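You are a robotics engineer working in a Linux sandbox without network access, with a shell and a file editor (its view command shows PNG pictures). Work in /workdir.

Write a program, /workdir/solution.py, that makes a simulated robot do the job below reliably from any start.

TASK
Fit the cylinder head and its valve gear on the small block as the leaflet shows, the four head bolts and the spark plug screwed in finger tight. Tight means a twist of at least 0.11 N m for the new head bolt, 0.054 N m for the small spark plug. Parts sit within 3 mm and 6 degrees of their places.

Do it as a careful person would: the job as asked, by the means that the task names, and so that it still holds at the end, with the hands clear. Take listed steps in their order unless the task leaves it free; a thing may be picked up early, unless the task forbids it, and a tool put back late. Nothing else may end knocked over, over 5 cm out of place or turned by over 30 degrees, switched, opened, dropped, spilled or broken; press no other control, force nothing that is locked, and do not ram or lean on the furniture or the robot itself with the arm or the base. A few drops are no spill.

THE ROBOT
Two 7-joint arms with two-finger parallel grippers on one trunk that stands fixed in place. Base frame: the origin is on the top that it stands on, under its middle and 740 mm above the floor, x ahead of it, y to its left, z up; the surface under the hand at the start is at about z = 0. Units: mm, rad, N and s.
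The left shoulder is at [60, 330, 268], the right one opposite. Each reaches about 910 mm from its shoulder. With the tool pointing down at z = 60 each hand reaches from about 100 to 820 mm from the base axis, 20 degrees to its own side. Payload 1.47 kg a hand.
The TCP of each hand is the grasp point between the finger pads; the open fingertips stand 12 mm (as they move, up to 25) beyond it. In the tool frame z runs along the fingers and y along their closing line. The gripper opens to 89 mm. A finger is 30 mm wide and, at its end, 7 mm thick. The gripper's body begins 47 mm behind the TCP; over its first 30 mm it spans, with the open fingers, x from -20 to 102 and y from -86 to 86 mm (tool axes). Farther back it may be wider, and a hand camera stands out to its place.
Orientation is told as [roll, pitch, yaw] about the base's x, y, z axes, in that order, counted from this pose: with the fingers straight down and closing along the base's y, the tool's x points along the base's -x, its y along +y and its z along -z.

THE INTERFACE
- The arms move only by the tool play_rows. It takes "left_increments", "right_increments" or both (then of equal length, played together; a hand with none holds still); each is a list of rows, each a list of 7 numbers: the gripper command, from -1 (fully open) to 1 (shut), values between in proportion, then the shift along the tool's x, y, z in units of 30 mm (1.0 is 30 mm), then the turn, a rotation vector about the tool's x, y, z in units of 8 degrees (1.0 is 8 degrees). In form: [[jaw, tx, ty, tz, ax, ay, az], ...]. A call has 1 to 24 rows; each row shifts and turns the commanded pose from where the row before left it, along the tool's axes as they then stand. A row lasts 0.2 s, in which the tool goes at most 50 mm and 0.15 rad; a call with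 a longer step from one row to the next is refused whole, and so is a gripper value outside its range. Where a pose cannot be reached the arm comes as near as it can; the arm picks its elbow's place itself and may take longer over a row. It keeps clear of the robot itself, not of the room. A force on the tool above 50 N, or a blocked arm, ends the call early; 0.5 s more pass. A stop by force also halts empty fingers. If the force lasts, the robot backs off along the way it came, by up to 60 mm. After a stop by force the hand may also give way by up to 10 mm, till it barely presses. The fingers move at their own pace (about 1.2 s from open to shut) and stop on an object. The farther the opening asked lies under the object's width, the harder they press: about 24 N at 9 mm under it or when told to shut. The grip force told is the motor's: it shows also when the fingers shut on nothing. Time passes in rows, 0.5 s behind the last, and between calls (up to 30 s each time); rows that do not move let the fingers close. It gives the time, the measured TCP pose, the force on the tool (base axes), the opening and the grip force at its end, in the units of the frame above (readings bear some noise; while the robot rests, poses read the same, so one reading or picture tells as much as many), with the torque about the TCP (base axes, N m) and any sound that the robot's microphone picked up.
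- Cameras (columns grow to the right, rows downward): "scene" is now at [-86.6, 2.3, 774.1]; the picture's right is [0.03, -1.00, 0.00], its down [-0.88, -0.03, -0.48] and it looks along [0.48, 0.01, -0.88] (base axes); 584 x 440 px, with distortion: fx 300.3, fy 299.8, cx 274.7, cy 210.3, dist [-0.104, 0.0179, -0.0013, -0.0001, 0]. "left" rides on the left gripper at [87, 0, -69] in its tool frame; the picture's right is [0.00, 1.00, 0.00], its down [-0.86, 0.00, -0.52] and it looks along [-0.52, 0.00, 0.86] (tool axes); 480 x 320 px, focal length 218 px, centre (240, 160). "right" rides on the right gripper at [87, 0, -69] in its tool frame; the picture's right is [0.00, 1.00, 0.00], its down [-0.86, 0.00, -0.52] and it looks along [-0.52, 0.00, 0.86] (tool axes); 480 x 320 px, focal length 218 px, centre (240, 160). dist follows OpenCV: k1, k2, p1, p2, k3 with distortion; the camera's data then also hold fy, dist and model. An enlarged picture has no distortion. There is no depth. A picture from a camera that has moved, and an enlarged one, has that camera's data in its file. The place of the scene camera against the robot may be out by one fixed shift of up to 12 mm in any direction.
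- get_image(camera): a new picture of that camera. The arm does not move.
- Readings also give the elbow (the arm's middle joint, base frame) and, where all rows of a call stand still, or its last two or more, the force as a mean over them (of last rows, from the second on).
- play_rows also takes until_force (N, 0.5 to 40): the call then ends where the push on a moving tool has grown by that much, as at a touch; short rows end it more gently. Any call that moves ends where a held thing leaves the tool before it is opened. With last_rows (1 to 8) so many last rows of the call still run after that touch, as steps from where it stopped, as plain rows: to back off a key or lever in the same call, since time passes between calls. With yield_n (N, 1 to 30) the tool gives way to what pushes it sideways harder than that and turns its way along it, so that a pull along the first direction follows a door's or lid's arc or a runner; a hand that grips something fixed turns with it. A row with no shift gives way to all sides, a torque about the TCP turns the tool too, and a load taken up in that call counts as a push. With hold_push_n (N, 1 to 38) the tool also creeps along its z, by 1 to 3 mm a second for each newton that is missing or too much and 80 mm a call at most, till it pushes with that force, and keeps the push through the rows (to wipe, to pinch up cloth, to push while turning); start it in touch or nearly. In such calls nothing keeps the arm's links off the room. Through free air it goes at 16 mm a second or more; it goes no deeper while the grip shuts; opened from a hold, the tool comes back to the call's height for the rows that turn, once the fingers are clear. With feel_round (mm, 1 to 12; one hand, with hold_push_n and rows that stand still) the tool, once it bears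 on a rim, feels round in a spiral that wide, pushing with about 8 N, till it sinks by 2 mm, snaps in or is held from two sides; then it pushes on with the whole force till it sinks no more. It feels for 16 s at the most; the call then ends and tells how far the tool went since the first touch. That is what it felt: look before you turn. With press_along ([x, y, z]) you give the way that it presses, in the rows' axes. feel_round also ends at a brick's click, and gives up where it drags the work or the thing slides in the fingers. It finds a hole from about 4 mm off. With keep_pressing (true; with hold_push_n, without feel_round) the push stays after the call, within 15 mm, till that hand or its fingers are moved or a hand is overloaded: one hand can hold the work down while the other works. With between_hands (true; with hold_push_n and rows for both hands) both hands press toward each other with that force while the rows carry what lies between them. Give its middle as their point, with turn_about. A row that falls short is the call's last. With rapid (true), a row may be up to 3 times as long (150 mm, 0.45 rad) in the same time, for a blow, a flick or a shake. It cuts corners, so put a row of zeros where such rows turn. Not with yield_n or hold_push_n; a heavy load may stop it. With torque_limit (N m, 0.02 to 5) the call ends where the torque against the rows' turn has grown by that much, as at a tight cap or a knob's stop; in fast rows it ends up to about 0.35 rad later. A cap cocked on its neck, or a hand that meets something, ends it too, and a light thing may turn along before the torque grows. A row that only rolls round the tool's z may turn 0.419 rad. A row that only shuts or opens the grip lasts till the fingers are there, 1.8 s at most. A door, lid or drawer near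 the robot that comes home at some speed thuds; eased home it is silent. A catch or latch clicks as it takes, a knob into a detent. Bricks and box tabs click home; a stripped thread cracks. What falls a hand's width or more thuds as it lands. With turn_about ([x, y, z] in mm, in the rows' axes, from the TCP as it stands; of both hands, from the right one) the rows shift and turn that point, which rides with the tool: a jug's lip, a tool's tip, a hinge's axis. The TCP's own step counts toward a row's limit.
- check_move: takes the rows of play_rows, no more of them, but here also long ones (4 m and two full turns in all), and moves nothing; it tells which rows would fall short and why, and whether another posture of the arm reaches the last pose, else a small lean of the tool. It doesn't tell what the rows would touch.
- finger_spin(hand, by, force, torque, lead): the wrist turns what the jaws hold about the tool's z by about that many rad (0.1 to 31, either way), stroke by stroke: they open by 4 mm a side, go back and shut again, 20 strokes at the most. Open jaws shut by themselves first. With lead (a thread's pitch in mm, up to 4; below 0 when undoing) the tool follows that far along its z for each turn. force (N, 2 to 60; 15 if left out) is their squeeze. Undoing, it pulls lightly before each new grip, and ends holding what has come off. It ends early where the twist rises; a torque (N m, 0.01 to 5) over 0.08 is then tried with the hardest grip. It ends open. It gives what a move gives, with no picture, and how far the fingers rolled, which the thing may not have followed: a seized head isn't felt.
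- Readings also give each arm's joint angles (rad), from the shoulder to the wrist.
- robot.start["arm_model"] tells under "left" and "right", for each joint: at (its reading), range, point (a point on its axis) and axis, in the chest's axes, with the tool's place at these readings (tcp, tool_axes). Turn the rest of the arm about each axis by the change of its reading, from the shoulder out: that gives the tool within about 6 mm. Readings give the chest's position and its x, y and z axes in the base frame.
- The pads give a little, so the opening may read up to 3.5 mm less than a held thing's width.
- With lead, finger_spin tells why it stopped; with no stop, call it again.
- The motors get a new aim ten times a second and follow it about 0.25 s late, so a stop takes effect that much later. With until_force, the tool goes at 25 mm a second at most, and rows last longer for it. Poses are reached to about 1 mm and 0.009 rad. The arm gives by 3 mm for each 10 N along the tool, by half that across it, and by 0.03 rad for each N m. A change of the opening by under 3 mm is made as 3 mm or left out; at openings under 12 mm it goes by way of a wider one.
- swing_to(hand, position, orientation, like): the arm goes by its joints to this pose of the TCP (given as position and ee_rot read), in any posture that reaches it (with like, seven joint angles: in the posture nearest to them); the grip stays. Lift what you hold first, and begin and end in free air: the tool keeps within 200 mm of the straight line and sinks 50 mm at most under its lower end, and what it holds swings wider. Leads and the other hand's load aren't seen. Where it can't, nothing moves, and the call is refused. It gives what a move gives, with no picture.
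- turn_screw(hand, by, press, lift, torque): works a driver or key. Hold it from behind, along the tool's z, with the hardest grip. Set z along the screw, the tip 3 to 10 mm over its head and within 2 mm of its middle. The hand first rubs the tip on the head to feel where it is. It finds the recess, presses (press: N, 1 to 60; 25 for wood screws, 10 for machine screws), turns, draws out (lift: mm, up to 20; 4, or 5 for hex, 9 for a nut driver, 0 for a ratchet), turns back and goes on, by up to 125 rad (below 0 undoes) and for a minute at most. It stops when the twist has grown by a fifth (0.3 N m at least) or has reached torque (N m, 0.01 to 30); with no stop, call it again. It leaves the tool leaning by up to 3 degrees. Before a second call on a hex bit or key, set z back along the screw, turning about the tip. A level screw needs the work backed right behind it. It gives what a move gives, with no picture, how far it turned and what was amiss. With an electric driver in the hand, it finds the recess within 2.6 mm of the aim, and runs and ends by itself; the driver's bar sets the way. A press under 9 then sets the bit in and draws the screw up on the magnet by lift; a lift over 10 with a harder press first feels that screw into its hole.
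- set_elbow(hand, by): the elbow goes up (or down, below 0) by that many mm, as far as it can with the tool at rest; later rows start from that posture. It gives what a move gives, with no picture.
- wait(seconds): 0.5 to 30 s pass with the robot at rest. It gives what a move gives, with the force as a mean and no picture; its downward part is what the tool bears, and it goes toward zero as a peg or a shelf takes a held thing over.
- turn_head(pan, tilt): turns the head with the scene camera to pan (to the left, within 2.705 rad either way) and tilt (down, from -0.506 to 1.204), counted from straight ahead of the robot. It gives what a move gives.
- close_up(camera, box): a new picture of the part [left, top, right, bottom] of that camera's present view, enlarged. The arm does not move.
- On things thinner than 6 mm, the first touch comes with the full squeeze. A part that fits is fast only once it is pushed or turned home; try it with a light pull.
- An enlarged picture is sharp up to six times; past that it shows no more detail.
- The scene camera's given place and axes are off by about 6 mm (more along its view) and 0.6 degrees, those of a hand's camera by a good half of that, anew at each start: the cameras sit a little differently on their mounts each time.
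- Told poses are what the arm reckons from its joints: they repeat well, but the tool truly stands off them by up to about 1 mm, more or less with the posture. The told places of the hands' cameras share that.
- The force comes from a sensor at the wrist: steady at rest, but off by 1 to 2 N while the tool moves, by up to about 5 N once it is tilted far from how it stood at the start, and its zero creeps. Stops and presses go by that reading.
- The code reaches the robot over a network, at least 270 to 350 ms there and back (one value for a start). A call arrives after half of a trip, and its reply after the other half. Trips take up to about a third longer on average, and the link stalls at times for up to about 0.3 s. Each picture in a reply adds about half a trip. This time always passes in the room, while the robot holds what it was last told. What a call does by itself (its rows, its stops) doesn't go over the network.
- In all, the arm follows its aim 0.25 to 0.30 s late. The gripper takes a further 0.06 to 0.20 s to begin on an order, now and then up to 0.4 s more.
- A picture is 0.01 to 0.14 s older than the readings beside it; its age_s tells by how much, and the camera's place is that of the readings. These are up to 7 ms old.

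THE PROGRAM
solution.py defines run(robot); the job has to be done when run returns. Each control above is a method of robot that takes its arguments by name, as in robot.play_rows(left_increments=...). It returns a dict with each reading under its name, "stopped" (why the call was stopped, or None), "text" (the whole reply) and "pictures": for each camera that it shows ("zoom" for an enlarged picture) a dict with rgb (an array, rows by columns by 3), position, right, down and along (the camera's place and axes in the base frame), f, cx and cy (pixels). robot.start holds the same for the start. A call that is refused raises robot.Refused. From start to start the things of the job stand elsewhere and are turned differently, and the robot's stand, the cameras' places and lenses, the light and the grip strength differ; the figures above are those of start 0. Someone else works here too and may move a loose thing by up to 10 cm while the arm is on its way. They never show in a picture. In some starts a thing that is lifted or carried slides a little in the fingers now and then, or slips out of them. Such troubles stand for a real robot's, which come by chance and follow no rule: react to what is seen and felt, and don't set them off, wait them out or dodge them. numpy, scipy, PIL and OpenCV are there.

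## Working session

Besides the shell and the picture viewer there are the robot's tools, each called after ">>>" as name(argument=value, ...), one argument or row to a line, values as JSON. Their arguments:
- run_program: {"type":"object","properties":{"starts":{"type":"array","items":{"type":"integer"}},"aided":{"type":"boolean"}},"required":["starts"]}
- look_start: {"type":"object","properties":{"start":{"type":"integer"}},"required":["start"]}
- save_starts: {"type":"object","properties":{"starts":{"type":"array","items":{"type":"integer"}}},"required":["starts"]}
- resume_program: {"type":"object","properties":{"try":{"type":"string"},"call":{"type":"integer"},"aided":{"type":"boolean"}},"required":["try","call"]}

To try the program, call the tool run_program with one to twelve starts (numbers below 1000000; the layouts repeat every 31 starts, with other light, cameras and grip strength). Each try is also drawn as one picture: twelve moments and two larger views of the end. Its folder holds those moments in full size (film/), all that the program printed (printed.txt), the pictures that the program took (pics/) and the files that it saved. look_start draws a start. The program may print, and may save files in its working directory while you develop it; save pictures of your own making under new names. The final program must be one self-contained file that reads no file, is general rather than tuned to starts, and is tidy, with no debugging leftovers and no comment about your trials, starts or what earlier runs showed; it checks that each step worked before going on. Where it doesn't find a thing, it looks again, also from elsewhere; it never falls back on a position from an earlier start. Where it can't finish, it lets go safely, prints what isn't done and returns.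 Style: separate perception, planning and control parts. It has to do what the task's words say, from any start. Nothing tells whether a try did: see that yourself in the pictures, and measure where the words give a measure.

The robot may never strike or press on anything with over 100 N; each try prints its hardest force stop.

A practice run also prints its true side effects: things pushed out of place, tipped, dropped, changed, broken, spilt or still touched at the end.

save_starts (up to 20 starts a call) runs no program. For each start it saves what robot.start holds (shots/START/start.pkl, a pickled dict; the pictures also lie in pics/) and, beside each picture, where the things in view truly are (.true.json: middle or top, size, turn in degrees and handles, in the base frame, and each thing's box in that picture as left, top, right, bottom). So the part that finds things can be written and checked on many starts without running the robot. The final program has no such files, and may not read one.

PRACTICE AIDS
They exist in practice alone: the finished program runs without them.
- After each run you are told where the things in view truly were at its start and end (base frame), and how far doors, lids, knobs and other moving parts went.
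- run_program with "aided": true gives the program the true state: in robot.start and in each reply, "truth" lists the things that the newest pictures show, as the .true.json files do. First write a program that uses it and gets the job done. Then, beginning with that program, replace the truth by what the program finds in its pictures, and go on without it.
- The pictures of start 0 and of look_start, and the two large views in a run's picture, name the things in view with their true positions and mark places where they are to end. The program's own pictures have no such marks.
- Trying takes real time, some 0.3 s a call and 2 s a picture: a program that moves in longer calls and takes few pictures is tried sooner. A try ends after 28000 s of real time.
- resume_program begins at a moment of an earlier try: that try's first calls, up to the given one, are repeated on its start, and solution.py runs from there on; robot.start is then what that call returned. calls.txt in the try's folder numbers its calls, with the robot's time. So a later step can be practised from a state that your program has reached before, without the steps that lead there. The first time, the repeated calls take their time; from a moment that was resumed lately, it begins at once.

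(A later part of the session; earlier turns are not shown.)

```bash
cd /workdir; cat src/e_control.py
```

```text
# ----------------------------------------------------------------------------------------------
# Control
# ----------------------------------------------------------------------------------------------

class Setback(Exception):
    """A try at something went wrong; another one may succeed. `tool` is a pose that did not work."""

    def __init__(self, what, tool=None):
        super().__init__(what)
        self.tool = tool


class Defeat(Exception):
    """The job cannot be finished."""


class Arm:
    """Moves one arm to poses in the base frame and takes pictures with its camera."""

    ROW_MM, ROW_DEGREES, ROWS_PER_CALL = 30.0, 8.0, 24

    def __init__(self, robot, side, readings):
        self.robot, self.side, self.readings = robot, side, readings
        self.aim = self.pose
        self.jaw = self._jaw_for(self.width)
        self.camera = Camera()

    # Readings

    def _reading(self, name):
        return self.readings[f'{self.side}_{name}']

    @property
    def pose(self):
        axes = Rotation.from_euler('xyz', self._reading('ee_rot')).as_matrix() @ TOOL_DOWN
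        return Pose(self._reading('position'), axes)

    @property
    def width(self):
        return self._reading('grip_width')

    @property
    def twist(self):
        """The wrist's turn from the middle of its range."""
        last_joint = np.degrees(self._reading('joint angles')[6]) * SIDE_SIGN[self.side]
        twist = wrist_twist(self.side, self.pose)
        return twist + 360 * round((last_joint - twist) / 360)

    # Rows

    @staticmethod
    def _jaw_for(width):
        return float(np.clip(1 - 2 * width / FULL_OPENING, -1, 1))

    def _rows(self, goals, step, turn):
        """Rows through the goals, rounded as the robot rounds them, each with the pose it ends at."""
        rows, at = [], self.aim
        for goal in goals:
            start, spin = at, at.turn_to(goal)
            count = int(np.ceil(max(np.linalg.norm(goal.p - start.p) / step, np.linalg.norm(spin) / turn, 1)))
            for share in np.arange(1, count + 1) / count:
                wanted = Pose(start.p + share * (goal.p - start.p), rotation(spin, share) @ start.R)
                shift = (at.R.T @ (wanted.p - at.p)).round(1)
                angles = (at.R.T @ at.turn_to(wanted)).round(1)
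                at = at @ Pose(shift, rotation(angles, 1))
                row = [self.jaw, *(shift / self.ROW_MM), *(angles / self.ROW_DEGREES)]
                rows.append(([float(value) for value in row], at))
        return rows

    def _call(self, control, **arguments):
        try:
            reply = getattr(self.robot, control)(**arguments)
        except self.robot.Refused as refusal:
            raise Setback(f'{control} was refused: {refusal}') from refusal
        self.readings.update(reply)
        return reply

    def _play(self, rows, **options):
        return self._call('play_rows', **{f'{self.side}_increments': rows}, **options)

    def _still(self, count, **options):
        return self._play([[self.jaw] + [0.0] * 6] * count, **options)

    def _anchor(self):
        """Keeps the reckoned aim within the arm's known play of the measured pose."""
        pose = self.pose
        spin = np.clip(pose.turn_to(self.aim), -0.25, 0.25)
        self.aim = Pose(pose.p + np.clip(self.aim.p - pose.p, -0.5, 0.5), rotation(spin, 1) @ pose.R)

    # Moves

    def can_reach(self, goals):
        goals = goals or [self.aim]
        for thin in range(1, len(goals) + 1):
            rows = [row for row, _ in self._rows(goals[::-thin][::-1], 600, 120)]
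            if len(rows) <= self.ROWS_PER_CALL:
                break
        return 'fall short' not in self._call('check_move', **{f'{self.side}_increments': rows})['text']

    def move(self, *goals, step=45.0, turn=8.3, **guard):
        """Goes through the goals. Tells whether it got to the last one."""
        rows = self._rows(goals, step, turn)
        for first in range(0, len(rows), self.ROWS_PER_CALL):
            batch = rows[first:first + self.ROWS_PER_CALL]
            reply = self._play([row for row, _ in batch], **guard)
            if reply['stopped'] or 'out of reach' in reply['text']:
                self.aim = self.pose
                return False
            self.aim = batch[-1][1]
        self._anchor()
        return True

    def settle(self, goal):
        """Goes to a goal nearby in free air and corrects what is left of the error."""
        for _ in range(3):
            if np.abs(goal.p - self.pose.p).max() < 0.55 and np.abs(self.pose.turn_to(goal)).max() < 0.3:
                break
            self.move(goal)

    def rise(self, by, **options):
        """Goes straight up or, where the robot is in its own way, back along the fingers."""
        return self.move(self.aim.shifted(by * Z), **options) or self.move(self.aim @ Pose(-by * Z), **options)

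    def press(self, force, seconds, **options):
        """Creeps straight down until the tool pushes with this force, and more where a lean blurs its feel."""
        if self.aim.tilt > 2:
            options['press_along'] = (-self.aim.R[2]).round(3).tolist()
        self._still(int(np.clip(seconds / 0.2, 2, self.ROWS_PER_CALL)), hold_push_n=force + self.aim.tilt // 12, **options)
        self.aim = self.pose

    def grip(self, width):
        self.jaw = self._jaw_for(width)
        self._still(1)

    def spin(self, radians, thread):
        """Screws what stands between the fingers in or, below 0, out. Tells why it stopped, if it did."""
        reply = self._call('finger_spin', hand=self.side, by=radians, torque=thread.torque,
                           lead=float(np.sign(radians) * thread.pitch))
        self.aim, self.jaw = self.pose, self._jaw_for(self.width)
        return reply['stopped']

    def swing(self, goal):
        """Goes by the joints to an upright goal, into the plain posture with the elbow up."""
        azimuth = float(np.radians(bearing(goal.p - SHOULDER[self.side])))
        self._call('swing_to', hand=self.side, position=goal.p.tolist(), orientation=[0.0, 0.0, float(np.radians(goal.yaw))],
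                   like=[-SIDE_SIGN[self.side] * azimuth, -0.4, 0.0, 1.9, 0.0, 1.6, 0.0])
        self.aim = self.pose

    # Pictures

    def pictures(self, left, top, width, tiles=1):
        """Enlarged views that tile a box of the camera's picture."""
        wide = 3 * int(np.ceil(width / tiles / 3))
        high = wide * 2 // 3
        left, top = int(np.clip(left, 0, 480 - tiles * wide)), int(np.clip(top, 0, 320 - tiles * high))
        views = []
        for row, column in np.ndindex(tiles, tiles):
            x, y = left + column * wide, top + row * high
            reply = self._call('close_up', camera=self.side, box=[x, y, x + wide, y + high])
            views.append(View(reply['pictures']['zoom'], self.camera, Part(fingers(round(self.width)), self.pose)))
        return views

    def overview(self):
        """All that the camera sees beside the fingers."""
        return self.pictures(102, 6, 276, tiles=2)

    def pictures_of(self, points, margin, tiles=1):
        """Enlarged views that take in these points, and so many mm round them."""
        seen = (self.pose @ HAND_CAMERA @ self.camera.mount).inverse()(points)
        depths = np.maximum(seen[:, 2:], 20)
        pixels = (240, 160) + HAND_FOCAL * seen[:, :2] / depths
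        room = HAND_FOCAL * margin / depths
        low, high = np.clip([(pixels - room).min(0), (pixels + room).max(0)], 0, (480, 320))
        width = np.clip(max((high - low) * (1, 1.5)), 80 * tiles, 474)
        return self.pictures(*((low + high) / 2 - (width / 2, width / 3)), width, tiles)


class Hands:
    """Takes one arm at a time about the bench while the other is parked, and handles parts with it."""

    HOVER = 30.0

    def __init__(self, robot, scene):
        readings = dict(robot.start)
        self.arms = {side: Arm(robot, side, readings) for side in SIDE_SIGN}
        self.scene = scene
        self.blocks = {}        # the block's pose as each arm reckons it, once its camera is calibrated
        self.arm = None         # the arm that is out
        self.held = None        # the part in its hand, in the tool's frame
        self.held_width = 0.0

    @property
    def grasp(self):
        """The tool in the held part's frame."""
        return self.held.pose.inverse()

    # Getting about

    def path(self, goal):
        arm = self.arm
        return route(self.scene, arm.side, arm.aim, arm.twist, goal, bulk(arm.width, self.held))

    def visit(self, tools):
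        """Goes to the first of these poses that the arm can get to. Tells whether there was one."""
        paths = (self.path(tool) for tool in islice(tools, 10))
        return any(self.arm.can_reach(path) and self.arm.move(*path) for path in paths)

    def travel(self, goal):
        for _ in range(2):
            arrived = self.arm.move(*self.path(goal))
            self.check_hold()
            if arrived:
                return
            self.arm.rise(50)
        raise Setback(f'the {self.arm.side} arm did not get through', goal)

    def fold(self, arm):
        """Parks an arm by its joints, from high over the bench."""
        arm.move(Pose((min(arm.aim.p[0], 380), arm.aim.p[1], 400), arm.aim.R))
        arm.swing(park_pose(arm.side))

    def park(self):
        if self.arm:
            goal = park_pose(self.arm.side)
            if self.arm.move(*self.path(goal)):
                with suppress(Setback):
                    self.arm.swing(goal)
            else:
                self.arm.rise(150)
                self.fold(self.arm)
        self.arm = None

    def use(self, side):
        if self.arm is not self.arms[side]:
            self.park()
            self.arm = self.arms[side]
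        if side in self.blocks:
            self.scene.see_block_at(self.blocks[side])

    def sides(self):
        """The cost of going on with each arm that is fit for work."""
        return {side: 8 * (self.arms[side] is not self.arm) for side in self.blocks}

    def in_turn(self):
        return sorted(self.arms, key=lambda side: self.arms[side] is not self.arm)

    # Handling

    def hover(self, tool, opening):
        self.arm.grip(opening)
        self.travel(tool.shifted(self.HOVER * Z))

    def reach_down(self, tool):
        """Lowers the open fingers from where they hover, the last bit slowly."""
        arm = self.arm
        arm.settle(tool.shifted(self.HOVER * Z))
        if arm.move(*(tool.shifted(height * Z) for height in (4, 2.7, 1.6, 0.7, 0)), step=5, until_force=6):
            arm.settle(tool)
        elif arm.pose.p[2] > tool.p[2] + 2:
            arm.rise(self.HOVER, step=12)
            raise Setback('the fingers met something', tool)

    def take(self, way):
        """Closes on a part from where the hand hovers, and lifts it."""
        arm, part = self.arm, way.part
        self.reach_down(way.pick)
        arm.grip(0)
        width = arm.width
        if abs(width - way.hold.width) > 3.5:
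            self.let_go(way.opening)
            self.scene.lose(part)
            raise Setback(f'the fingers missed the {part.kind.name}', way.pick)
        planned, point = way.grasp.inverse(), way.hold.point
        actual = arm.pose.inverse() @ part.pose
        self.held, self.held_width = Part(part.kind, planned.shifted((actual(point) - planned(point)) * [1, 0, 1])), width
        self.scene.loose.remove(part)
        lifted = arm.rise(self.HOVER + depth_in_rack(part), step=12)
        self.check_hold()
        if not lifted:
            raise Setback(f'the {part.kind.name} did not come up', way.pick)

    def check_hold(self):
        if self.held and self.arm.width < self.held_width - 3:
            part, self.held = self.held.moved(self.arm.pose), None
            self.scene.lose(part)
            raise Setback(f'the {part.kind.name} slipped out of the fingers')

    def lower(self, goal, push):
        """Presses down until the tool is at the goal or sinks no more. Gives the mm that it stays above it."""
        arm = self.arm
        for _ in range(5):
            before = arm.pose.p[2] - goal.p[2]
            arm.press(push, 1.2 + max(0, before) / 14)
            self.check_hold()
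            left = arm.pose.p[2] - goal.p[2]
            if left < 0.7 or before - left < 0.4:
                break
        return left

    def approach(self, goal, entry):
        """Brings the held part to just above where its guides begin, the last bit straight down."""
        above = goal.shifted((entry + 4) * Z)
        self.travel(above.shifted(14 * Z))
        if self.arm.move(above, step=4, until_force=8):
            self.arm.settle(above)

    def insert(self, goal, entry, push, slack):
        """Presses the held part down through its guides, feeling round if it lands beside. Tells whether it went in."""
        self.approach(goal, entry)
        left = self.lower(goal, push)
        if left > slack and entry > slack:
            self.arm.press(push + 4, 2, feel_round=3)
            left = self.lower(goal, push)
        return left <= slack

    def ease_in(self, goal, entry, push, slack):
        """Dabs the held part down in a widening spiral, and presses only where it gets past the first edge."""
        arm, highest = self.arm, entry - 1.4
        self.approach(goal, entry)
        for count in range(36):
            aim = goal.shifted(0.65 * np.sqrt(count) * heading(137.5 * count))
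            arm.settle(Pose((*aim.p[:2], arm.pose.p[2]), aim.R))
            arm.move(aim.shifted((entry - 8) * Z), step=0.7, until_force=2.5)
            self.check_hold()
            left = arm.pose.p[2] - goal.p[2]
            if left < highest - 1.2 and self.lower(aim, push) <= slack:
                return True
            highest = max(highest, left)
            arm.rise(goal.p[2] + highest + 3 - arm.pose.p[2], step=5)
        return False

    def let_go(self, opening):
        self.arm.grip(opening)
        self.held = None
        self.arm.rise(self.HOVER, step=12)

    def release(self):
        self.let_go(self.held_width + 7)

    def screw_in(self, thread):
        """Turns the screw between the fingers till it stops. Tells whether it is tight and how far the hand sank."""
        start = self.arm.pose.p[2]
        for _ in range(4):
            stopped = self.arm.spin(31, thread)
            if stopped:
                break
        return 'torque asked for' in (stopped or ''), start - self.arm.pose.p[2]
```

```bash
cd /workdir; cat src/f_job.py
```

```text
# ----------------------------------------------------------------------------------------------
# The job: looking
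# ----------------------------------------------------------------------------------------------

class Eyes:
    """Takes the hands' cameras to where they are needed, and keeps the scene up to date."""

    def __init__(self, hands):
        self.hands, self.scene = hands, hands.scene
        self.sweeps = 0
        self.doubted = []       # places where a view from the side did not bear out the one from above

    # The whole bench

    def sweep_bench(self):
        """Views of the whole bench, from other places than the last time."""
        hands, views = self.hands, []
        for side in hands.in_turn():
            hands.use(side)
            own = [view for tool in survey_poses(side, self.sweeps % 2) if hands.visit([tool]) for view in hands.arm.overview()]
            if own and hands.arm.camera.wood is None:
                hands.arm.camera.wood = bench_hue(own)
            views += own
        self.sweeps += 1
        return views

    def calibrate(self, side, sweep):
        hands, block = self.hands, self.scene.block
        hands.use(side)
        deck, camera = block.pose(BLOCK.edges[:, 0]), hands.arm.camera
        views = [view for tools in calibration_viewpoints(self.scene, side) if hands.visit(tools)
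                 for view in hands.arm.pictures_of(deck, 12)]
        if len(views) < 5:
            views += [view for view in sweep if view.camera is camera and view.shows(deck.mean(0), 20)]
        block = calibrate(camera, views, block)
        if block:
            hands.blocks[side] = block.pose

    def get_bearings(self):
        hands, scene, views = self.hands, self.scene, []
        for arm in hands.arms.values():
            hands.fold(arm)
        while scene.block is None and self.sweeps < 2:
            views += self.sweep_bench()
            scene.find_block(views)
        if scene.block is None:
            raise Defeat('the block is not in sight')
        scene.map_heights(views)
        for side in hands.in_turn():
            self.calibrate(side, views)
        if not hands.blocks:
            raise Defeat('neither camera sees the block well')
        hands.use(min(hands.blocks, key=hands.sides().get))
        scene.take_stock(views)

    def survey(self):
        self.scene.take_stock(self.sweep_bench())

    def seek(self, kind, near):
        """Looks round a place for a part that is gone. Tells whether it was found."""
        hands, scene, before, views = self.hands, self.scene, self.scene.loose_ones(kind), []
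        for turn in (-40, 40):
            yaw = plain_yaw(hands.arm.side, near) + turn
            if hands.visit(viewpoints(scene, hands.arm.side, near * [1, 1, 0], yaw, hands.arm.width, 340, 20)):
                views += hands.arm.overview()
        scene.find_missing(kind, views)
        if scene.loose_ones(kind) == before and apart(near, scene.block.pose.p) < 130:
            self.seek_on_work(kind)
        found = [part for part in scene.loose_ones(kind) if part not in before]
        if found and found[0].on_stand and apart(found[0].middle, near) > 12:
            self.survey()
        return bool(found)

    def seek_on_work(self, kind):
        scene, views = self.scene, []
        work = (scene.fitted_ones(HEAD) or [Part(GASKET, scene.block.pose.shifted(DECK * Z))])[0]
        for turn in (-70, 0, 70):
            views += self.look_at(work, plain_yaw(self.hands.arm.side, work.middle) + turn, lean=22, height=190)
        scene.take_in(kind, search_work(kind, views, scene.parts) if views else [])

    # Single parts

    def look_at(self, part, yaw, lean=12, height=None):
        """Goes above a part and takes a picture of it; none where no viewpoint is in reach."""
        hands, corners = self.hands, part.corners
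        top = np.array([*part.middle[:2], corners[:, 2].max()])
        tools = viewpoints(self.scene, hands.arm.side, top, yaw, hands.arm.width, height or 140 + part.kind.radius / 2, lean)
        return hands.arm.pictures_of(corners, 12) if hands.visit(tools) else []

    def sight(self, part, views, reach, trust=1.0, **plays):
        """Moves a part to where the views show it, or with less trust only part of the way. Tells whether they show it."""
        if not views:
            return False
        score, seen = locate(part, views, self.scene.besides(part), reach, 30 if part.period == 60 else 6, **plays)
        if score > convincing(part.kind):
            part.pose = part.pose.turned(part.pose.turn_to(seen.pose), trust).shifted(trust * (seen.pose.p - part.pose.p))
        return score > convincing(part.kind)

    def study_shaft(self, shaft, views):
        """Measures the camshaft's height, slope and roll from above and from two or three more sides."""
        arm, along = self.hands.arm, bearing(shaft.pose.R[:, 0])
        lobes = arm.pictures_of(shaft.pose([(-18, 0, 0), (24, 0, 0)]), 15)
        for yaw in sorted(along + np.array([-65, 65, 180]), key=lambda yaw: wrap(yaw - plain_yaw(arm.side, shaft.middle))):
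            slanted = self.look_at(shaft, yaw, lean=42, height=125)
            views = views + slanted
            lobes += arm.pictures_of(shaft.pose([(-18, 0, 0), (24, 0, 0)]), 15) if slanted else []
        self.sight(shaft, views, 3, height_play=10, tip_play=3)
        shaft.pose = read_roll(shaft, lobes, self.scene.besides(shaft))

    def examine(self, way):
        """Measures a loose part from above. Gives the views."""
        part = way.part
        views = self.look_at(part, way.pick.yaw)
        if not views:
            raise Setback(f'no view of the {part.kind.name}', way.pick)
        if not self.sight(part, views, 8) and not part.on_block:
            self.scene.lose(part)
            self.seek(part.kind, part.middle)
            raise Setback(f'the {part.kind.name} is not where it was')
        if part.kind is CAMSHAFT:
            self.study_shaft(part, views)
        elif part.kind.hollow and self.scene.lost_ones(part.kind) and not (part.on_side or part.on_block):
            part.pose = right_way_up(part, views, self.scene.besides(part)).pose
        return views

    def confirm(self, part, from_above):
        """Checks, from where the hand hovers, that a part is still there and as high as it was taken to be."""
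        views, others = self.hands.arm.pictures_of(part.corners, 8), self.scene.besides(part)
        if share_in_sight(part, views[0], others) < 0.4 or any(apart(part.middle, place) < 3 for place in self.doubted):
            return
        score, seen = locate(part, views, others, 2.5, 3)
        if score > 0.8 * convincing(part.kind) and apart(seen.middle, part.middle) < 2:
            return
        _, seen = locate(part, from_above + views, others, 2, 3, height_play=10)
        score = min(agreement(seen, [view], others)[0] for view in from_above + views)
        if score < 0.8 * convincing(part.kind) or seen.corners[:, 2].min() < -2:
            self.doubted.append(part.middle)
            raise Setback(f'the {part.kind.name} has moved')
        part.pose = seen.pose

    def watch_load(self, hold):
        """Sees how the held part lies between the pads by now."""
        hands, tool = self.hands, self.hands.arm.pose
        part = hands.held.moved(tool)
        part = follow_slide(part, hands.arm.pictures_of(part.corners, 8), part.pose(hold.point), tool.R[:, 1])
        hands.held = part.moved(tool.inverse())

    def look_over(self, part):
        """Measures a part on the block from above, and with it what it lies on. Tells whether the part was seen."""
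        arm, scene = self.hands.arm, self.scene
        heads = scene.fitted_ones(HEAD)
        aslant = arm.pictures_of(part.corners, 10) if part.kind in (DOWEL, GASKET, HEAD, TAPPET, CAP) else []
        wide = self.look_at((heads or [part])[0], arm.pose.yaw, height=190)
        for other in heads + scene.bare_washers():
            if other is not part:
                self.sight(other, wide, 4, trust=0.5 if other.kind is HEAD else 1)
        close = arm.pictures_of(part.corners, 10) if wide and part.kind.radius < 50 else wide
        seen = self.sight(part, close, 4) or self.sight(part, close, 14)
        if aslant and close:
            seen |= self.notice_height(part, aslant + close)
        if seen and part.kind is CAMSHAFT:
            self.study_shaft(part, close)
        return seen or self.sight(part, self.look_at(part, arm.pose.yaw + 70), 6)

    def notice_height(self, part, views):
        """Tells whether views from two places show a part higher than it should be, and if so lifts it there."""
        others = self.scene.besides(part)
        score, seen = locate(part, views, others, 2, height_play=10, tip_play=4)
        clearly = score > max(0.8 * convincing(part.kind), agreement(part, views, others)[0] + 0.05)
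        higher = clearly and seen.middle[2] > part.middle[2] + 3.5
        if higher:
            part.pose = seen.pose
        return higher

    def gauge(self, part):
        """Measures how high a part stands, from where the hand hovers and from above."""
        arm = self.hands.arm
        self.sight(part, arm.pictures_of(part.corners, 10) + self.look_at(part, arm.pose.yaw), 2, height_play=10)


# ----------------------------------------------------------------------------------------------
# The job: the leaflet, step by step
# ----------------------------------------------------------------------------------------------

class Job:
    TRIES = 10
    ROLL_PLAY = 3.5

    def __init__(self, robot):
        self.scene = Scene()
        self.hands = Hands(robot, self.scene)
        self.eyes = Eyes(self.hands)
        self.tight = []
        self.corrections = Counter()    # per seat, how often its part had to be taken again

    def do(self):
        self.eyes.get_bearings()
        for index, step in enumerate(STEPS):
            for _ in range(len(step.places) + 4):
                vacancies = self.vacancies(STEPS[:index + 1])
                if vacancies:
                    self.fill(*vacancies[0])
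            if self.vacancies(STEPS[:index + 1]):
                raise Defeat('the parts do not stay on their seats')
            for part in self.scene.fitted_ones(step.kind) if step.thread else ():
                self.tighten(step, part)

    def vacancies(self, steps):
        return [(step, place) for step in steps for place in step.places if not self.filled(step, place)]

    def filled(self, step, place):
        return bool(self.scene.fitted_ones(step.base) and self.scene.fitted_at(step.kind, step.seat(self.scene, place).p))

    def undone(self):
        screws = [part for step in STEPS if step.thread for part in self.scene.fitted_ones(step.kind)]
        return ([f'fit a {step.kind.name}' for step, _ in self.vacancies(STEPS)]
                + [f'tighten a {part.kind.name}' for part in screws if part not in self.tight])

    # Fitting

    def fill(self, step, place):
        """Puts a part on one seat."""
        hands, shunned, stopovers = self.hands, [], 0
        for _ in range(self.TRIES):
            way = None
            try:
                way, views = self.prepare(step, place, shunned, stopovers)
                hands.hover(way.pick, way.opening)
                self.eyes.confirm(way.part, views)
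                hands.take(way)
                if way.spot:
                    self.set_down(step, way)
                    stopovers += 1
                else:
                    self.seat(step, place, way)
            except Setback as setback:
                print(f'Trying again: {setback}.')
                shunned += [(hands.arm.side, setback.tool)] if setback.tool and hands.arm else []
                if way and way.part not in self.scene.parts:
                    self.recover(step, place, way)
            if self.filled(step, place):
                return
        raise Defeat(f'the {step.kind.name} could not be fitted')

    def supply(self, kind):
        """The loose parts to choose from; one that lies askew on the block comes first."""
        scene = self.scene
        for attempt in range(4):
            if not scene.loose_ones(kind):
                scene.lost = scene.lost if attempt < 2 else scene.lost[-1:]
                self.eyes.survey()
            if not scene.loose_ones(kind):
                self.eyes.seek_on_work(kind)
        if not scene.loose_ones(kind):
            raise Defeat(f'no {kind.name} is in sight')
        return [part for part in scene.loose_ones(kind) if part.on_block] or scene.loose_ones(kind)

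    def prepare(self, step, place, shunned, stopovers):
        """Plans a transfer that rests on a close look at its part, and that the arm says it can go."""
        hands, parts, views, seen_by = self.hands, self.supply(step.kind), [], None
        for _ in range(16):
            _, way = Planner(self.scene, step, step.seat(self.scene, place), parts, hands.sides(), shunned, stopovers).best()
            if way is None:
                break
            hands.use(way.side)
            if seen_by != way.side:
                hands.arm.grip(way.opening)
                parts, views, seen_by = [way.part], self.eyes.examine(way), way.side
                continue
            goal = way.place(step, step.seat(self.scene, place))
            paths = transfer_routes(self.scene, way, hands.arm.aim, hands.arm.twist, goal, step.entry)
            refused = next((path[-1] for path in paths if not hands.arm.can_reach(path)), None)
            if refused is None:
                return way, views
            shunned.append((way.side, refused))
        hands.park()
        for part in parts:
            if not part.on_block:
                self.scene.lose(part)
        raise Setback(f'no way to take the {step.kind.name}')

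    def set_down(self, step, way, back=False):
        """Puts the held part on its new spot of the bench, or back where it was."""
        hands, part = self.hands, way.part
        pose = part.pose if back else way.spot
        goal = pose @ hands.grasp if back else way.place(step, None, hands.grasp)
        if not hands.insert(goal, depth_in_rack(Part(part.kind, pose)) + 6, push=4, slack=8) and not back:
            hands.arm.rise(hands.HOVER, step=12)
            raise Setback(f'something lies under the {part.kind.name}', goal)
        hands.release()
        part.pose = pose
        self.scene.loose.append(part)

    def recover(self, step, place, way):
        """After a setback on the way, puts a part back where it was taken from, or looks for it if it got away."""
        hands, scene = self.hands, self.scene
        with suppress(Setback):
            if hands.held:
                return self.set_down(step, way, back=True)
        if hands.held:
            raise Defeat(f'the {step.kind.name} cannot be put back')
        last_seen, seat = scene.lost[-1].middle, step.seat(scene, place)
        hands.arm.rise(hands.HOVER, step=12)
        if not self.eyes.seek(step.kind, last_seen) and way.turn and apart(last_seen, seat.p) < 25:
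            self.inspect(step, place, Part(step.kind, seat @ way.turn), meant=False)

    def seat(self, step, place, way):
        """Puts the held part on its seat and looks at it."""
        hands, scene, part = self.hands, self.scene, way.part
        seat = step.seat(scene, place)
        washer = scene.fitted_at(WASHER, seat.p) if step.kind is BOLT else None
        aim = seat.shifted((washer.pose.p - seat.p) * [0.5, 0.5, 0]) if washer else seat
        if step.kind in WIDE_KINDS:
            hands.travel(way.place(step, aim, hands.grasp).shifted((step.entry + 18) * Z))
            self.eyes.watch_load(way.hold)
        goal = way.place(step, aim, hands.grasp)
        insert = hands.ease_in if step.snug else hands.insert
        if not insert(goal, step.entry - way.drop(step, aim, hands.grasp), step.push, step.slack):
            hands.arm.move(goal.shifted((step.entry + 8) * Z), step=12)
            raise Setback(f'the {step.kind.name} does not go in', goal)
        part.pose = Pose((*(hands.arm.pose @ hands.held.pose).p[:2], seat.p[2]), (seat @ way.turn).R)
        hands.release()
        if not self.inspect(step, place, part, meant=abs(roll_of(way.turn)) < 1):
            scene.lose(part)
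            if not self.eyes.seek(step.kind, seat.p):
                scene.fitted.append(part)

    def inspect(self, step, place, part, meant):
        """Looks for a part on its seat, and at the washers round it. Tells whether it was seen."""
        scene = self.scene
        scene.fitted.append(part)
        if not self.eyes.look_over(part):
            scene.fitted.remove(part)
            return False
        self.review(step, place, part, meant)
        for washer in scene.bare_washers():
            if min(apart(washer.pose.p, step.seat(scene, hole).p) for hole in BOLT_HOLES) > 2.8:
                scene.loosen(washer)
        return True

    def review(self, step, place, part, meant):
        """Counts a part as loose again unless it lies well on its seat; each correction makes the test milder."""
        off = step.seat(self.scene, place).inverse() @ part.pose
        faults = [apart(off.p, (0, 0)) / step.play, off.p[2] / 3, abs(roll_of(off)) / self.ROLL_PLAY]
        if max(faults) > 1 + 0.35 * self.corrections[step, place]:
            self.corrections[step, place] += meant
            self.scene.loosen(part)

    # Tightening

    def tighten(self, step, part):
        """Screws a part in until it is tight and down."""
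        hands, eyes, thread = self.hands, self.eyes, step.thread
        width = HOLDS[step.kind][0].width
        for _ in range(4):
            try:
                choice = screw_grasp(self.scene, step, part, hands.sides())
                if choice is None:
                    break
                side, tool = choice
                hands.use(side)
                hands.arm.grip(width + 8)
                eyes.sight(part, eyes.look_at(part, tool.yaw), 5)
                _, tool = screw_grasp(self.scene, step, part, {side: 0}) or choice
                hands.hover(tool, width + 8)
                hands.reach_down(tool)
                tight, sunk = hands.screw_in(thread)
                hands.arm.rise(hands.HOVER + 10, step=12)
                home = step.seat(self.scene, (0, 0)).p[2] - thread.length
                part.pose = part.pose.shifted(-np.clip(sunk, 0, max(0, part.pose.p[2] - home)) * Z)
                if not tight or part.pose.p[2] > home + 2:
                    eyes.gauge(part)
                    part.pose.p[2] = np.clip(part.pose.p[2], home, home + thread.length)
                if tight and part.pose.p[2] < home + 2.5:
                    self.tight.append(part)
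                    return
            except Setback as setback:
                print(f'Trying again: {setback}.')
        raise Defeat(f'the {step.kind.name} could not be tightened')

    def withdraw(self):
        """Lets go of what is held, low over the bench, and parks the arm."""
        hands = self.hands
        with suppress(Setback):
            if hands.held:
                hands.lower(hands.arm.pose.shifted(-hands.arm.pose.p[2] * Z), push=4)
                hands.release()
        with suppress(Setback):
            hands.park()


def run(robot):
    job = Job(robot)
    try:
        job.do()
    except (Setback, Defeat) as reason:
        print(f'Stopped: {reason}. Not done: {"; ".join(job.undone())}.')
    job.withdraw()
```

```bash
cd /workdir; cat dev/x_log.py dev/x_slip.py dev/data.py dev/fs.py dev/sw.py
```

```text
import pickle as _pk, time as _tm, traceback as _tb, signal as _sg, os as _os, sys as _sys
_T0=_tm.time(); _out=open('log.txt','w'); _bin=open('views.pkl','wb'); _J=[None]; _N=[0,0]; _LIMIT=70*60
np.set_printoptions(precision=2,suppress=True,linewidth=200)
_NAMES={'head':'cylinder head','gasket':'head gasket','camshaft':'short camshaft','cap':'camshaft cap','bolt':'head bolt','plug':'spark plug','washer':'head washer','tappet':'tappet','spring':'valve spring','dowel':'head dowel'}
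class _Abort(BaseException): pass
def _alarm(*a): raise _Abort('watchdog')
def _arm_alarm(t):
    try: _sg.signal(_sg.SIGALRM,_alarm); _sg.alarm(t)
    except ValueError: pass
def _rd(): return _J[0].hands.arms['left'].readings
def _say(s): print(f"{_N[0]:4d} {_rd()['clock']:5.0f} {_tm.time()-_T0:4.0f} {s}",file=_out,flush=True)
def _dp(p): return (p.kind.name,p.pose.p.copy(),p.pose.R.copy())
def _true(p):
    tr=[t for t in _rd().get('truth',[]) if _NAMES.get(p.kind.name,'?') in t['name']]
    if not tr: return ''
    t=min(tr,key=lambda t:np.linalg.norm(t['centre']-p.middle)); d=t['centre']-p.middle
    return f" true{d.round(1)} t{t['tilt']}" if np.linalg.norm(d)<25 else ' true?'
def _wrap(cls,name,after):
    f=getattr(cls,name)
    def g(self,*a,**k):
        r=f(self,*a,**k); after(self,r,*a,**k); return r
    setattr(cls,name,g)
_call0=Arm._call
def _call(self,control,**k):
    if _tm.time()-_T0>_LIMIT: raise _Abort('time limit')
    _arm_alarm(900); r=_call0(self,control,**k); _arm_alarm(500); _N[0]+=1
    t=r['text']; extra=[l for l in t.split('\n') if any(w in l for w in ('sound','out of reach','fall short','felt','first touch','rolled'))]
    if r.get('stopped') or extra: _say(f"   {control} {self.side[0]} {[x for x in k if 'incre' not in x and x not in('hand','by','torque','lead')]} at{self.pose.p.round()} STOP={r.get('stopped')} | {' / '.join(extra)[:260]}")
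    return r
Arm._call=_call
def _pics(self,views,*a,**k):
    J=_J[0]; who=[]; f=_sys._getframe(2)
    while f and len(who)<6: who.append(f.f_code.co_name); f=f.f_back
    who=[w for w in who if w not in('g','pictures_of','<genexpr>','<listcomp>')]
    for v in views:
        _N[1]+=1
        _pk.dump(dict(n=_N[1],call=_N[0],who=who,side=self.side,jpg=cv2.imencode('.jpg',v.rgb,[cv2.IMWRITE_JPEG_QUALITY,96,cv2.IMWRITE_JPEG_SAMPLING_FACTOR,cv2.IMWRITE_JPEG_SAMPLING_FACTOR_444])[1],
            f=v.f,centre=v.centre,told=v.told.__dict__,mount=v.camera.mount.__dict__,wood=v.camera.wood,hand=v.hand.pose.__dict__,width=round(self.width),
            parts=[_dp(p) for p in J.scene.parts],held=J.hands.held and _dp(J.hands.held),truth=_rd().get('truth',[])),_bin)
    _bin.flush()
_wrap(Arm,'pictures',_pics)
def _held(h,what):
    if h.held:
        p=h.held.moved(h.arm.pose); h.arm.pictures_of(p.corners,6)
        _say(f"  {what} #{_N[1]} {p.kind.name} {p.middle.round(1)} w{h.arm.width:.1f} F{np.array(h.arm._reading('force')).round(1)}{_true(p)}")
_rise0=Arm.rise
def _rise(self,by,**k):
    h=_J[0].hands; lifting=_sys._getframe(1).f_code.co_name=='take'
    if lifting: _held(h,'gripped')
    r=_rise0(self,by,**k)
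    if lifting: _held(h,'lifted')
    return r
Arm.rise=_rise
_wrap(Hands,'travel',lambda h,r,goal:_held(h,'entry'))
_wrap(Hands,'lower',lambda h,r,goal,push:_say(f"  lowered left={r:.1f} aside{(h.arm.pose.p-goal.p)[:2].round(1)}"))
_wrap(Hands,'screw_in',lambda h,r,t:_say(f"  screwed {r}"))
_wrap(Eyes,'get_bearings',lambda e,r:_say(f"bearings {[(s,p.p.round(1),round(p.yaw,1)) for s,p in e.hands.blocks.items()]} missing {[(k.name,e.scene.missing(k)) for k in LOOSE_KINDS if e.scene.missing(k)]}"))
_wrap(Eyes,'survey',lambda e,r:_say(f"SURVEY missing {[(k.name,e.scene.missing(k)) for k in LOOSE_KINDS if e.scene.missing(k)]}"))
_wrap(Eyes,'seek',lambda e,r,kind,near:_say(f"SEEK {kind.name} {near.round()} {r} {[p.middle.round() for p in e.scene.loose_ones(kind)]}"))
_wrap(Eyes,'examine',lambda e,r,way:_say(f"  examined #{_N[1]} {way.part.kind.name} {way.part.middle.round(1)}{_true(way.part)}"+(f" roll{roll_of(way.part.pose):.1f}" if way.part.kind is CAMSHAFT else '')))
_wrap(Eyes,'confirm',lambda e,r,part,v:_say(f"  confirmed #{_N[1]} {part.middle.round(1)}{_true(part)}"))
_wrap(Eyes,'look_over',lambda e,r,part:r or _say(f"  NOT SEEN #{_N[1]} {part.kind.name}{_true(part)}"))
def _prep(j,r,step,place,*a):
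    w=r[0]; _say(f"way {step.kind.name} {w.side} lean{w.lean} hold{holds_of(w.part).index(w.hold)} tw{wrist_twist(w.side,w.pick):.0f} open{w.opening} g{w.grasp.p.round()} crowd{crowding(j.scene,w.pick,w.opening,[w.part]):.0f}"+(f" SPOT{w.spot.p}" if w.spot else f" seat tilt{w.place(step,step.seat(j.scene,place)).tilt:.0f}"))
_wrap(Job,'prepare',_prep)
def _rev(j,r,step,place,part,meant):
    off=step.seat(j.scene,place).inverse()@part.pose
    _say(f"  placed #{_N[1]} {part.kind.name} off{off.p.round(1)} roll{roll_of(off):.1f}{_true(part)} {'ok' if part in j.scene.fitted else 'AGAIN'}")
_wrap(Job,'review',_rev)
_wrap(Setback,'__init__',lambda s,r,what,tool=None:_say(f"SETBACK {what}"))
_watch0=Eyes.watch_load
def _watch(e,hold):
    a=e.hands.held.pose; _watch0(e,hold); b=e.hands.held.pose
    if np.linalg.norm(a.p-b.p)+np.linalg.norm(a.turn_to(b))>0.01: _say(f"  SLID #{_N[1]} {(b.p-a.p).round(1)} {a.turn_to(b).round(1)}{_true(e.hands.held.moved(e.hands.arm.pose))}")
Eyes.watch_load=_watch
Defeat.__init__=lambda s,what:(Exception.__init__(s,what),_say(f"DEFEAT {what}"))[0]
_wrap(Job,'__init__',lambda j,r,robot:_J.__setitem__(0,j))
_run=run
def run(robot):
    try: _run(robot); _say('END '+str(_J[0].undone()))
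    except BaseException: print(_tb.format_exc()[-900:]); _say('CRASH '+_tb.format_exc()[-1500:])
    _arm_alarm(0)


_LIMIT=110*60
_rng=[None]; _todo={}
def _plan_slips(j):
    _rng[0]=r=np.random.default_rng(int(abs(_rd()['left_position'][0]*10)+abs(j.scene.block.pose.p[1])))
    for k,p in ((DOWEL,.7),(GASKET,.4),(HEAD,.35),(SPRING,.7),(TAPPET,1),(CAMSHAFT,.5),(CAP,1),(WASHER,.7),(BOLT,.9),(PLUG,.7)):
        _todo[k]=int(r.random()<p)+(k in (TAPPET,CAP) and r.random()<.5)
_wrap(Eyes,'get_bearings',lambda e,r:_plan_slips(_J[0]))
_travel1=Hands.travel; _fresh=[False]
_wrap(Hands,'take',lambda h,r,way:_fresh.__setitem__(0,way.turn is not None and not way.part.on_block))
def _travel(h,goal):
    fresh,_fresh[0]=_fresh[0],False
    if fresh and h.held and _todo[h.held.kind] and (_rng[0].random()<.7 or h.held.kind.count==1 or _J[0].scene.missing(h.held.kind)+len(_J[0].scene.loose_ones(h.held.kind))<=1):
        _todo[h.held.kind]-=1; arm=h.arm; rows=arm._rows(h.path(goal),45,8.3)
        k=max(1,int(len(rows)*_rng[0].uniform(.1,.85))); k=max(1,min(k,len(rows)-3)); rows=rows[:k+2]
        for row,_ in rows[k-1:]: row[0]=Arm._jaw_for(h.held_width+14)
        for first in range(0,len(rows),24)[::-1][::-1]:
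            arm._play([r for r,_ in rows[first:first+24]])
        arm.aim=arm.pose; arm.grip(0); _say(f'FORCED {h.held.kind.name} at {h.held.moved(arm.pose).middle.round()} tilt{arm.pose.tilt:.0f}')
        h.check_hold()
    _travel1(h,goal)
Hands.travel=_travel
def _truths(kind): return [(tuple(int(x) for x in t['centre']),t['tilt']) for t in _rd().get('truth',[]) if _NAMES[kind.name] in t['name']]
_wrap(Eyes,'seek',lambda e,r,kind,near:_say(f"   truth #{_N[1]} {_truths(kind)} believed {[(p.middle.round(),round(p.pose.R[2,2],1)) for p in e.scene.loose_ones(kind)]}"))
_wrap(Eyes,'seek_on_work',lambda e,r,kind:_say(f"WORK #{_N[1]} {_truths(kind)} believed {[(p.middle.round(),round(p.pose.R[2,2],1)) for p in e.scene.loose_ones(kind)]}"))
_fill1=Job.fill
def _fill(j,step,place):
    try: _fill1(j,step,place)
    except Defeat:
        if step.kind in (HEAD,CAMSHAFT) or j.hands.held: raise
        _say(f'GIVEN UP {step.kind.name} {_truths(step.kind)}')
        j.scene.fitted.append(Part(step.kind,step.seat(j.scene,place)))
        if j.scene.missing(step.kind)<0: j.scene.loose.remove(j.scene.loose_ones(step.kind)[0])
        if j.hands.arm is None: j.hands.use('left')
Job.fill=_fill
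Job.tighten=lambda j,step,part:j.tight.append(part)
import sys,pickle,glob,os,importlib.util,time,numpy as np,cv2
sys.path.insert(0,'/workdir/dev')
from mont import mont
def build(tail=None,out='/workdir/dev/S.py'):
    src=''.join(open(f).read() for f in sorted(glob.glob('/workdir/src/*.py')))
    if tail: src+=open(tail).read()
    open(out,'w').write(src)
if __name__=='__main__':
    build(sys.argv[1] if len(sys.argv)>1 else None,'/workdir/solution.py'); sys.exit()
build()
import S
np.set_printoptions(precision=2,suppress=True,linewidth=160)
def mkviews(d,cams):
    out=[]; H,W=d['rgb'].shape[:2]; R=d['told']['R']
    for r in range(0,H,320):
        for c in range(0,W,480):
            v=S.View(dict(rgb=np.ascontiguousarray(d['rgb'][r:r+320,c:c+480]),f=d['f'],cx=d['centre'][0]+.5-c,cy=d['centre'][1]+.5-r,position=d['told']['p'],right=R[:,0],down=R[:,1],along=R[:,2]),cams[d['side']],S.Part(S.fingers(89),S.Pose(**d['tool'])))
            v.side=d['side']; out.append(v)
    return out
def load(start):
    f=sorted(glob.glob(f'/workdir/runs/01[89]_start{start}/data.pkl'))[-1]; d=pickle.load(open(f,'rb'))
    cams={s:S.Camera() for s in ('left','right')}
    for k in ('views','cal'): d[k]=[v for x in d[k] for v in mkviews(x,cams)]
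    for s in cams: cams[s].wood=S.bench_hue([v for v in d['views'] if v.side==s])
    d['cams']=cams; d['dir']=os.path.dirname(f); return d
def bgr(v): return np.ascontiguousarray(v.rgb[:,:,::-1])
def overlay(v,part,others=(),size=300,margin=1.25):
    c=v.project(part.middle); r=part.kind.radius*v.scale(part.middle)*margin; k=size/2/r
    M=np.array([[k,0,size/2-k*c[0]],[0,k,size/2-k*c[1]]]); im=cv2.warpAffine(bgr(v),M,(size,size),flags=cv2.INTER_CUBIC)
    _,px,_,_=S.visible_edges(part,v,others)
    for p in px@M[:,:2].T+M[:,2]: cv2.circle(im,tuple(int(x) for x in np.round(p*8)),7,(0,255,0),-1,cv2.LINE_AA,3)
    return im
TR={0:(335,-20),1:(335,-20),2:(335,180),3:(335,30),4:(285,-70),5:(235,230),6:(285,130),7:(285,230),8:(335,-20),9:(285,130),10:(335,-220),11:(335,-120)}
NAMES={'head':'cylinder head','gasket':'head gasket','camshaft':'short camshaft','cap':'camshaft cap','bolt':'head bolt','plug':'spark plug','washer':'head washer','tappet':'tappet','spring':'valve spring','dowel':'head dowel'}
def calibrated(s):
    d=load(s); b=S.Part(S.BLOCK,S.Pose.level([*TR[s],0],-90))
    for side,cam in d['cams'].items():
        vs=[v for v in d['cal'] if v.side==side][:6]+[v for v in d['views'] if v.side==side and v.shows(b.pose([0,0,80]),10)]
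        r=S.calibrate(cam,vs,b)
        if r is None: print('nocal',s,side); cam.mount=S.Pose()
    d['block']=b; return d
KINDS={k.name:k for k in (S.BLOCK,*S.LOOSE_KINDS)}
def mkpart(t): return S.Part(KINDS[t[0]],S.Pose(t[1],t[2]))
def mkv(d):
    R=d['told']['R']; return S.View(dict(rgb=d['rgb'],f=d['f'],cx=d['centre'][0]+.5,cy=d['centre'][1]+.5,position=d['told']['p'],right=R[:,0],down=R[:,1],along=R[:,2]),S.Camera(S.Pose(**d['mount']),d['wood']),S.Part(S.fingers(d['width']),S.Pose(**d['hand'])))
def log(run):
    L=pickle.load(open(glob.glob(f'/workdir/runs/{run}*/log.pkl')[0],'rb'))
    for r in L:
        if 'views' in r: r['views']=[mkv(v) for v in r['views']]
        if 'part' in r: r['part']=mkpart(r['part']); r['others']=[mkpart(o) for o in r['others']]
    return L
def views(run):
    f=open((glob.glob(f'/workdir/runs/{run}/views.pkl') or glob.glob(f'/workdir/runs/{run}*/views.pkl'))[0],'rb'); out={}
    while True:
        try: d=pickle.load(f)
        except Exception: break
        out[d['n']]=d
    return out
def vw(d):
    v=mkv(dict(d,rgb=cv2.imdecode(d['jpg'],1))); v.parts=[mkpart(p) for p in d['parts']]; v.held=d['held'] and mkpart(d['held']); v.d=d; return v
import sys,re,glob
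for f in sorted(glob.glob(f'/workdir/runs/{sys.argv[1]}_start*/log.txt')):
    L=open(f).read().split('\n'); i=0
    for i,l in enumerate(L):
        m=re.search(r'FORCED (\w+) at \[(.*?)\] tilt(\d+)',l)
        if m:
            tr=next((x for x in L[i:] if 'truth #' in x),''); out='?'; n=0
            for x in L[i+1:]:
                if 'SETBACK' in x: n+=1
                if re.search(rf'placed .*{m[1]}.* ok',x) : out='ok'; break
                if 'GIVEN UP' in x or 'DEFEAT' in x or 'CRASH' in x: out='FAIL'; break
                if 'FORCED' in x: out='next'; break
            print(f.split('/')[-2][9:],l.split()[0],m[1],m[2].replace('.',''),f't{m[3]}',out,n-1,re.sub(r'array|np.float64|[. ]+(?=[,\]])| +','',tr[tr.find('truth'):])[5:150])
from data import *
from S import *
def sweep_of(run):
    V=views(run); cams={}
    for d in V.values():
        if 'calibrate' not in d['who'] and 'sweep_bench' not in d['who'] and d['side'] not in cams: cams[d['side']]=Camera(Pose(**d['mount']),d['wood'])
    for d in V.values():
        if d['wood'] is not None and d['side'] not in cams: cams[d['side']]=Camera(Pose(),d['wood'])
    out=[]; truth={}
    for d in V.values():
        if 'get_bearings' in d['who']:
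            for t in d['truth']: truth[t['name'],tuple(t['centre'])]=t
            if 'sweep_bench' in d['who']: v=vw(d); v.camera=cams[d['side']]; out.append(v)
        else: block=mkpart(d['parts'][0]); break
    return out,list(truth.values()),block,V
```

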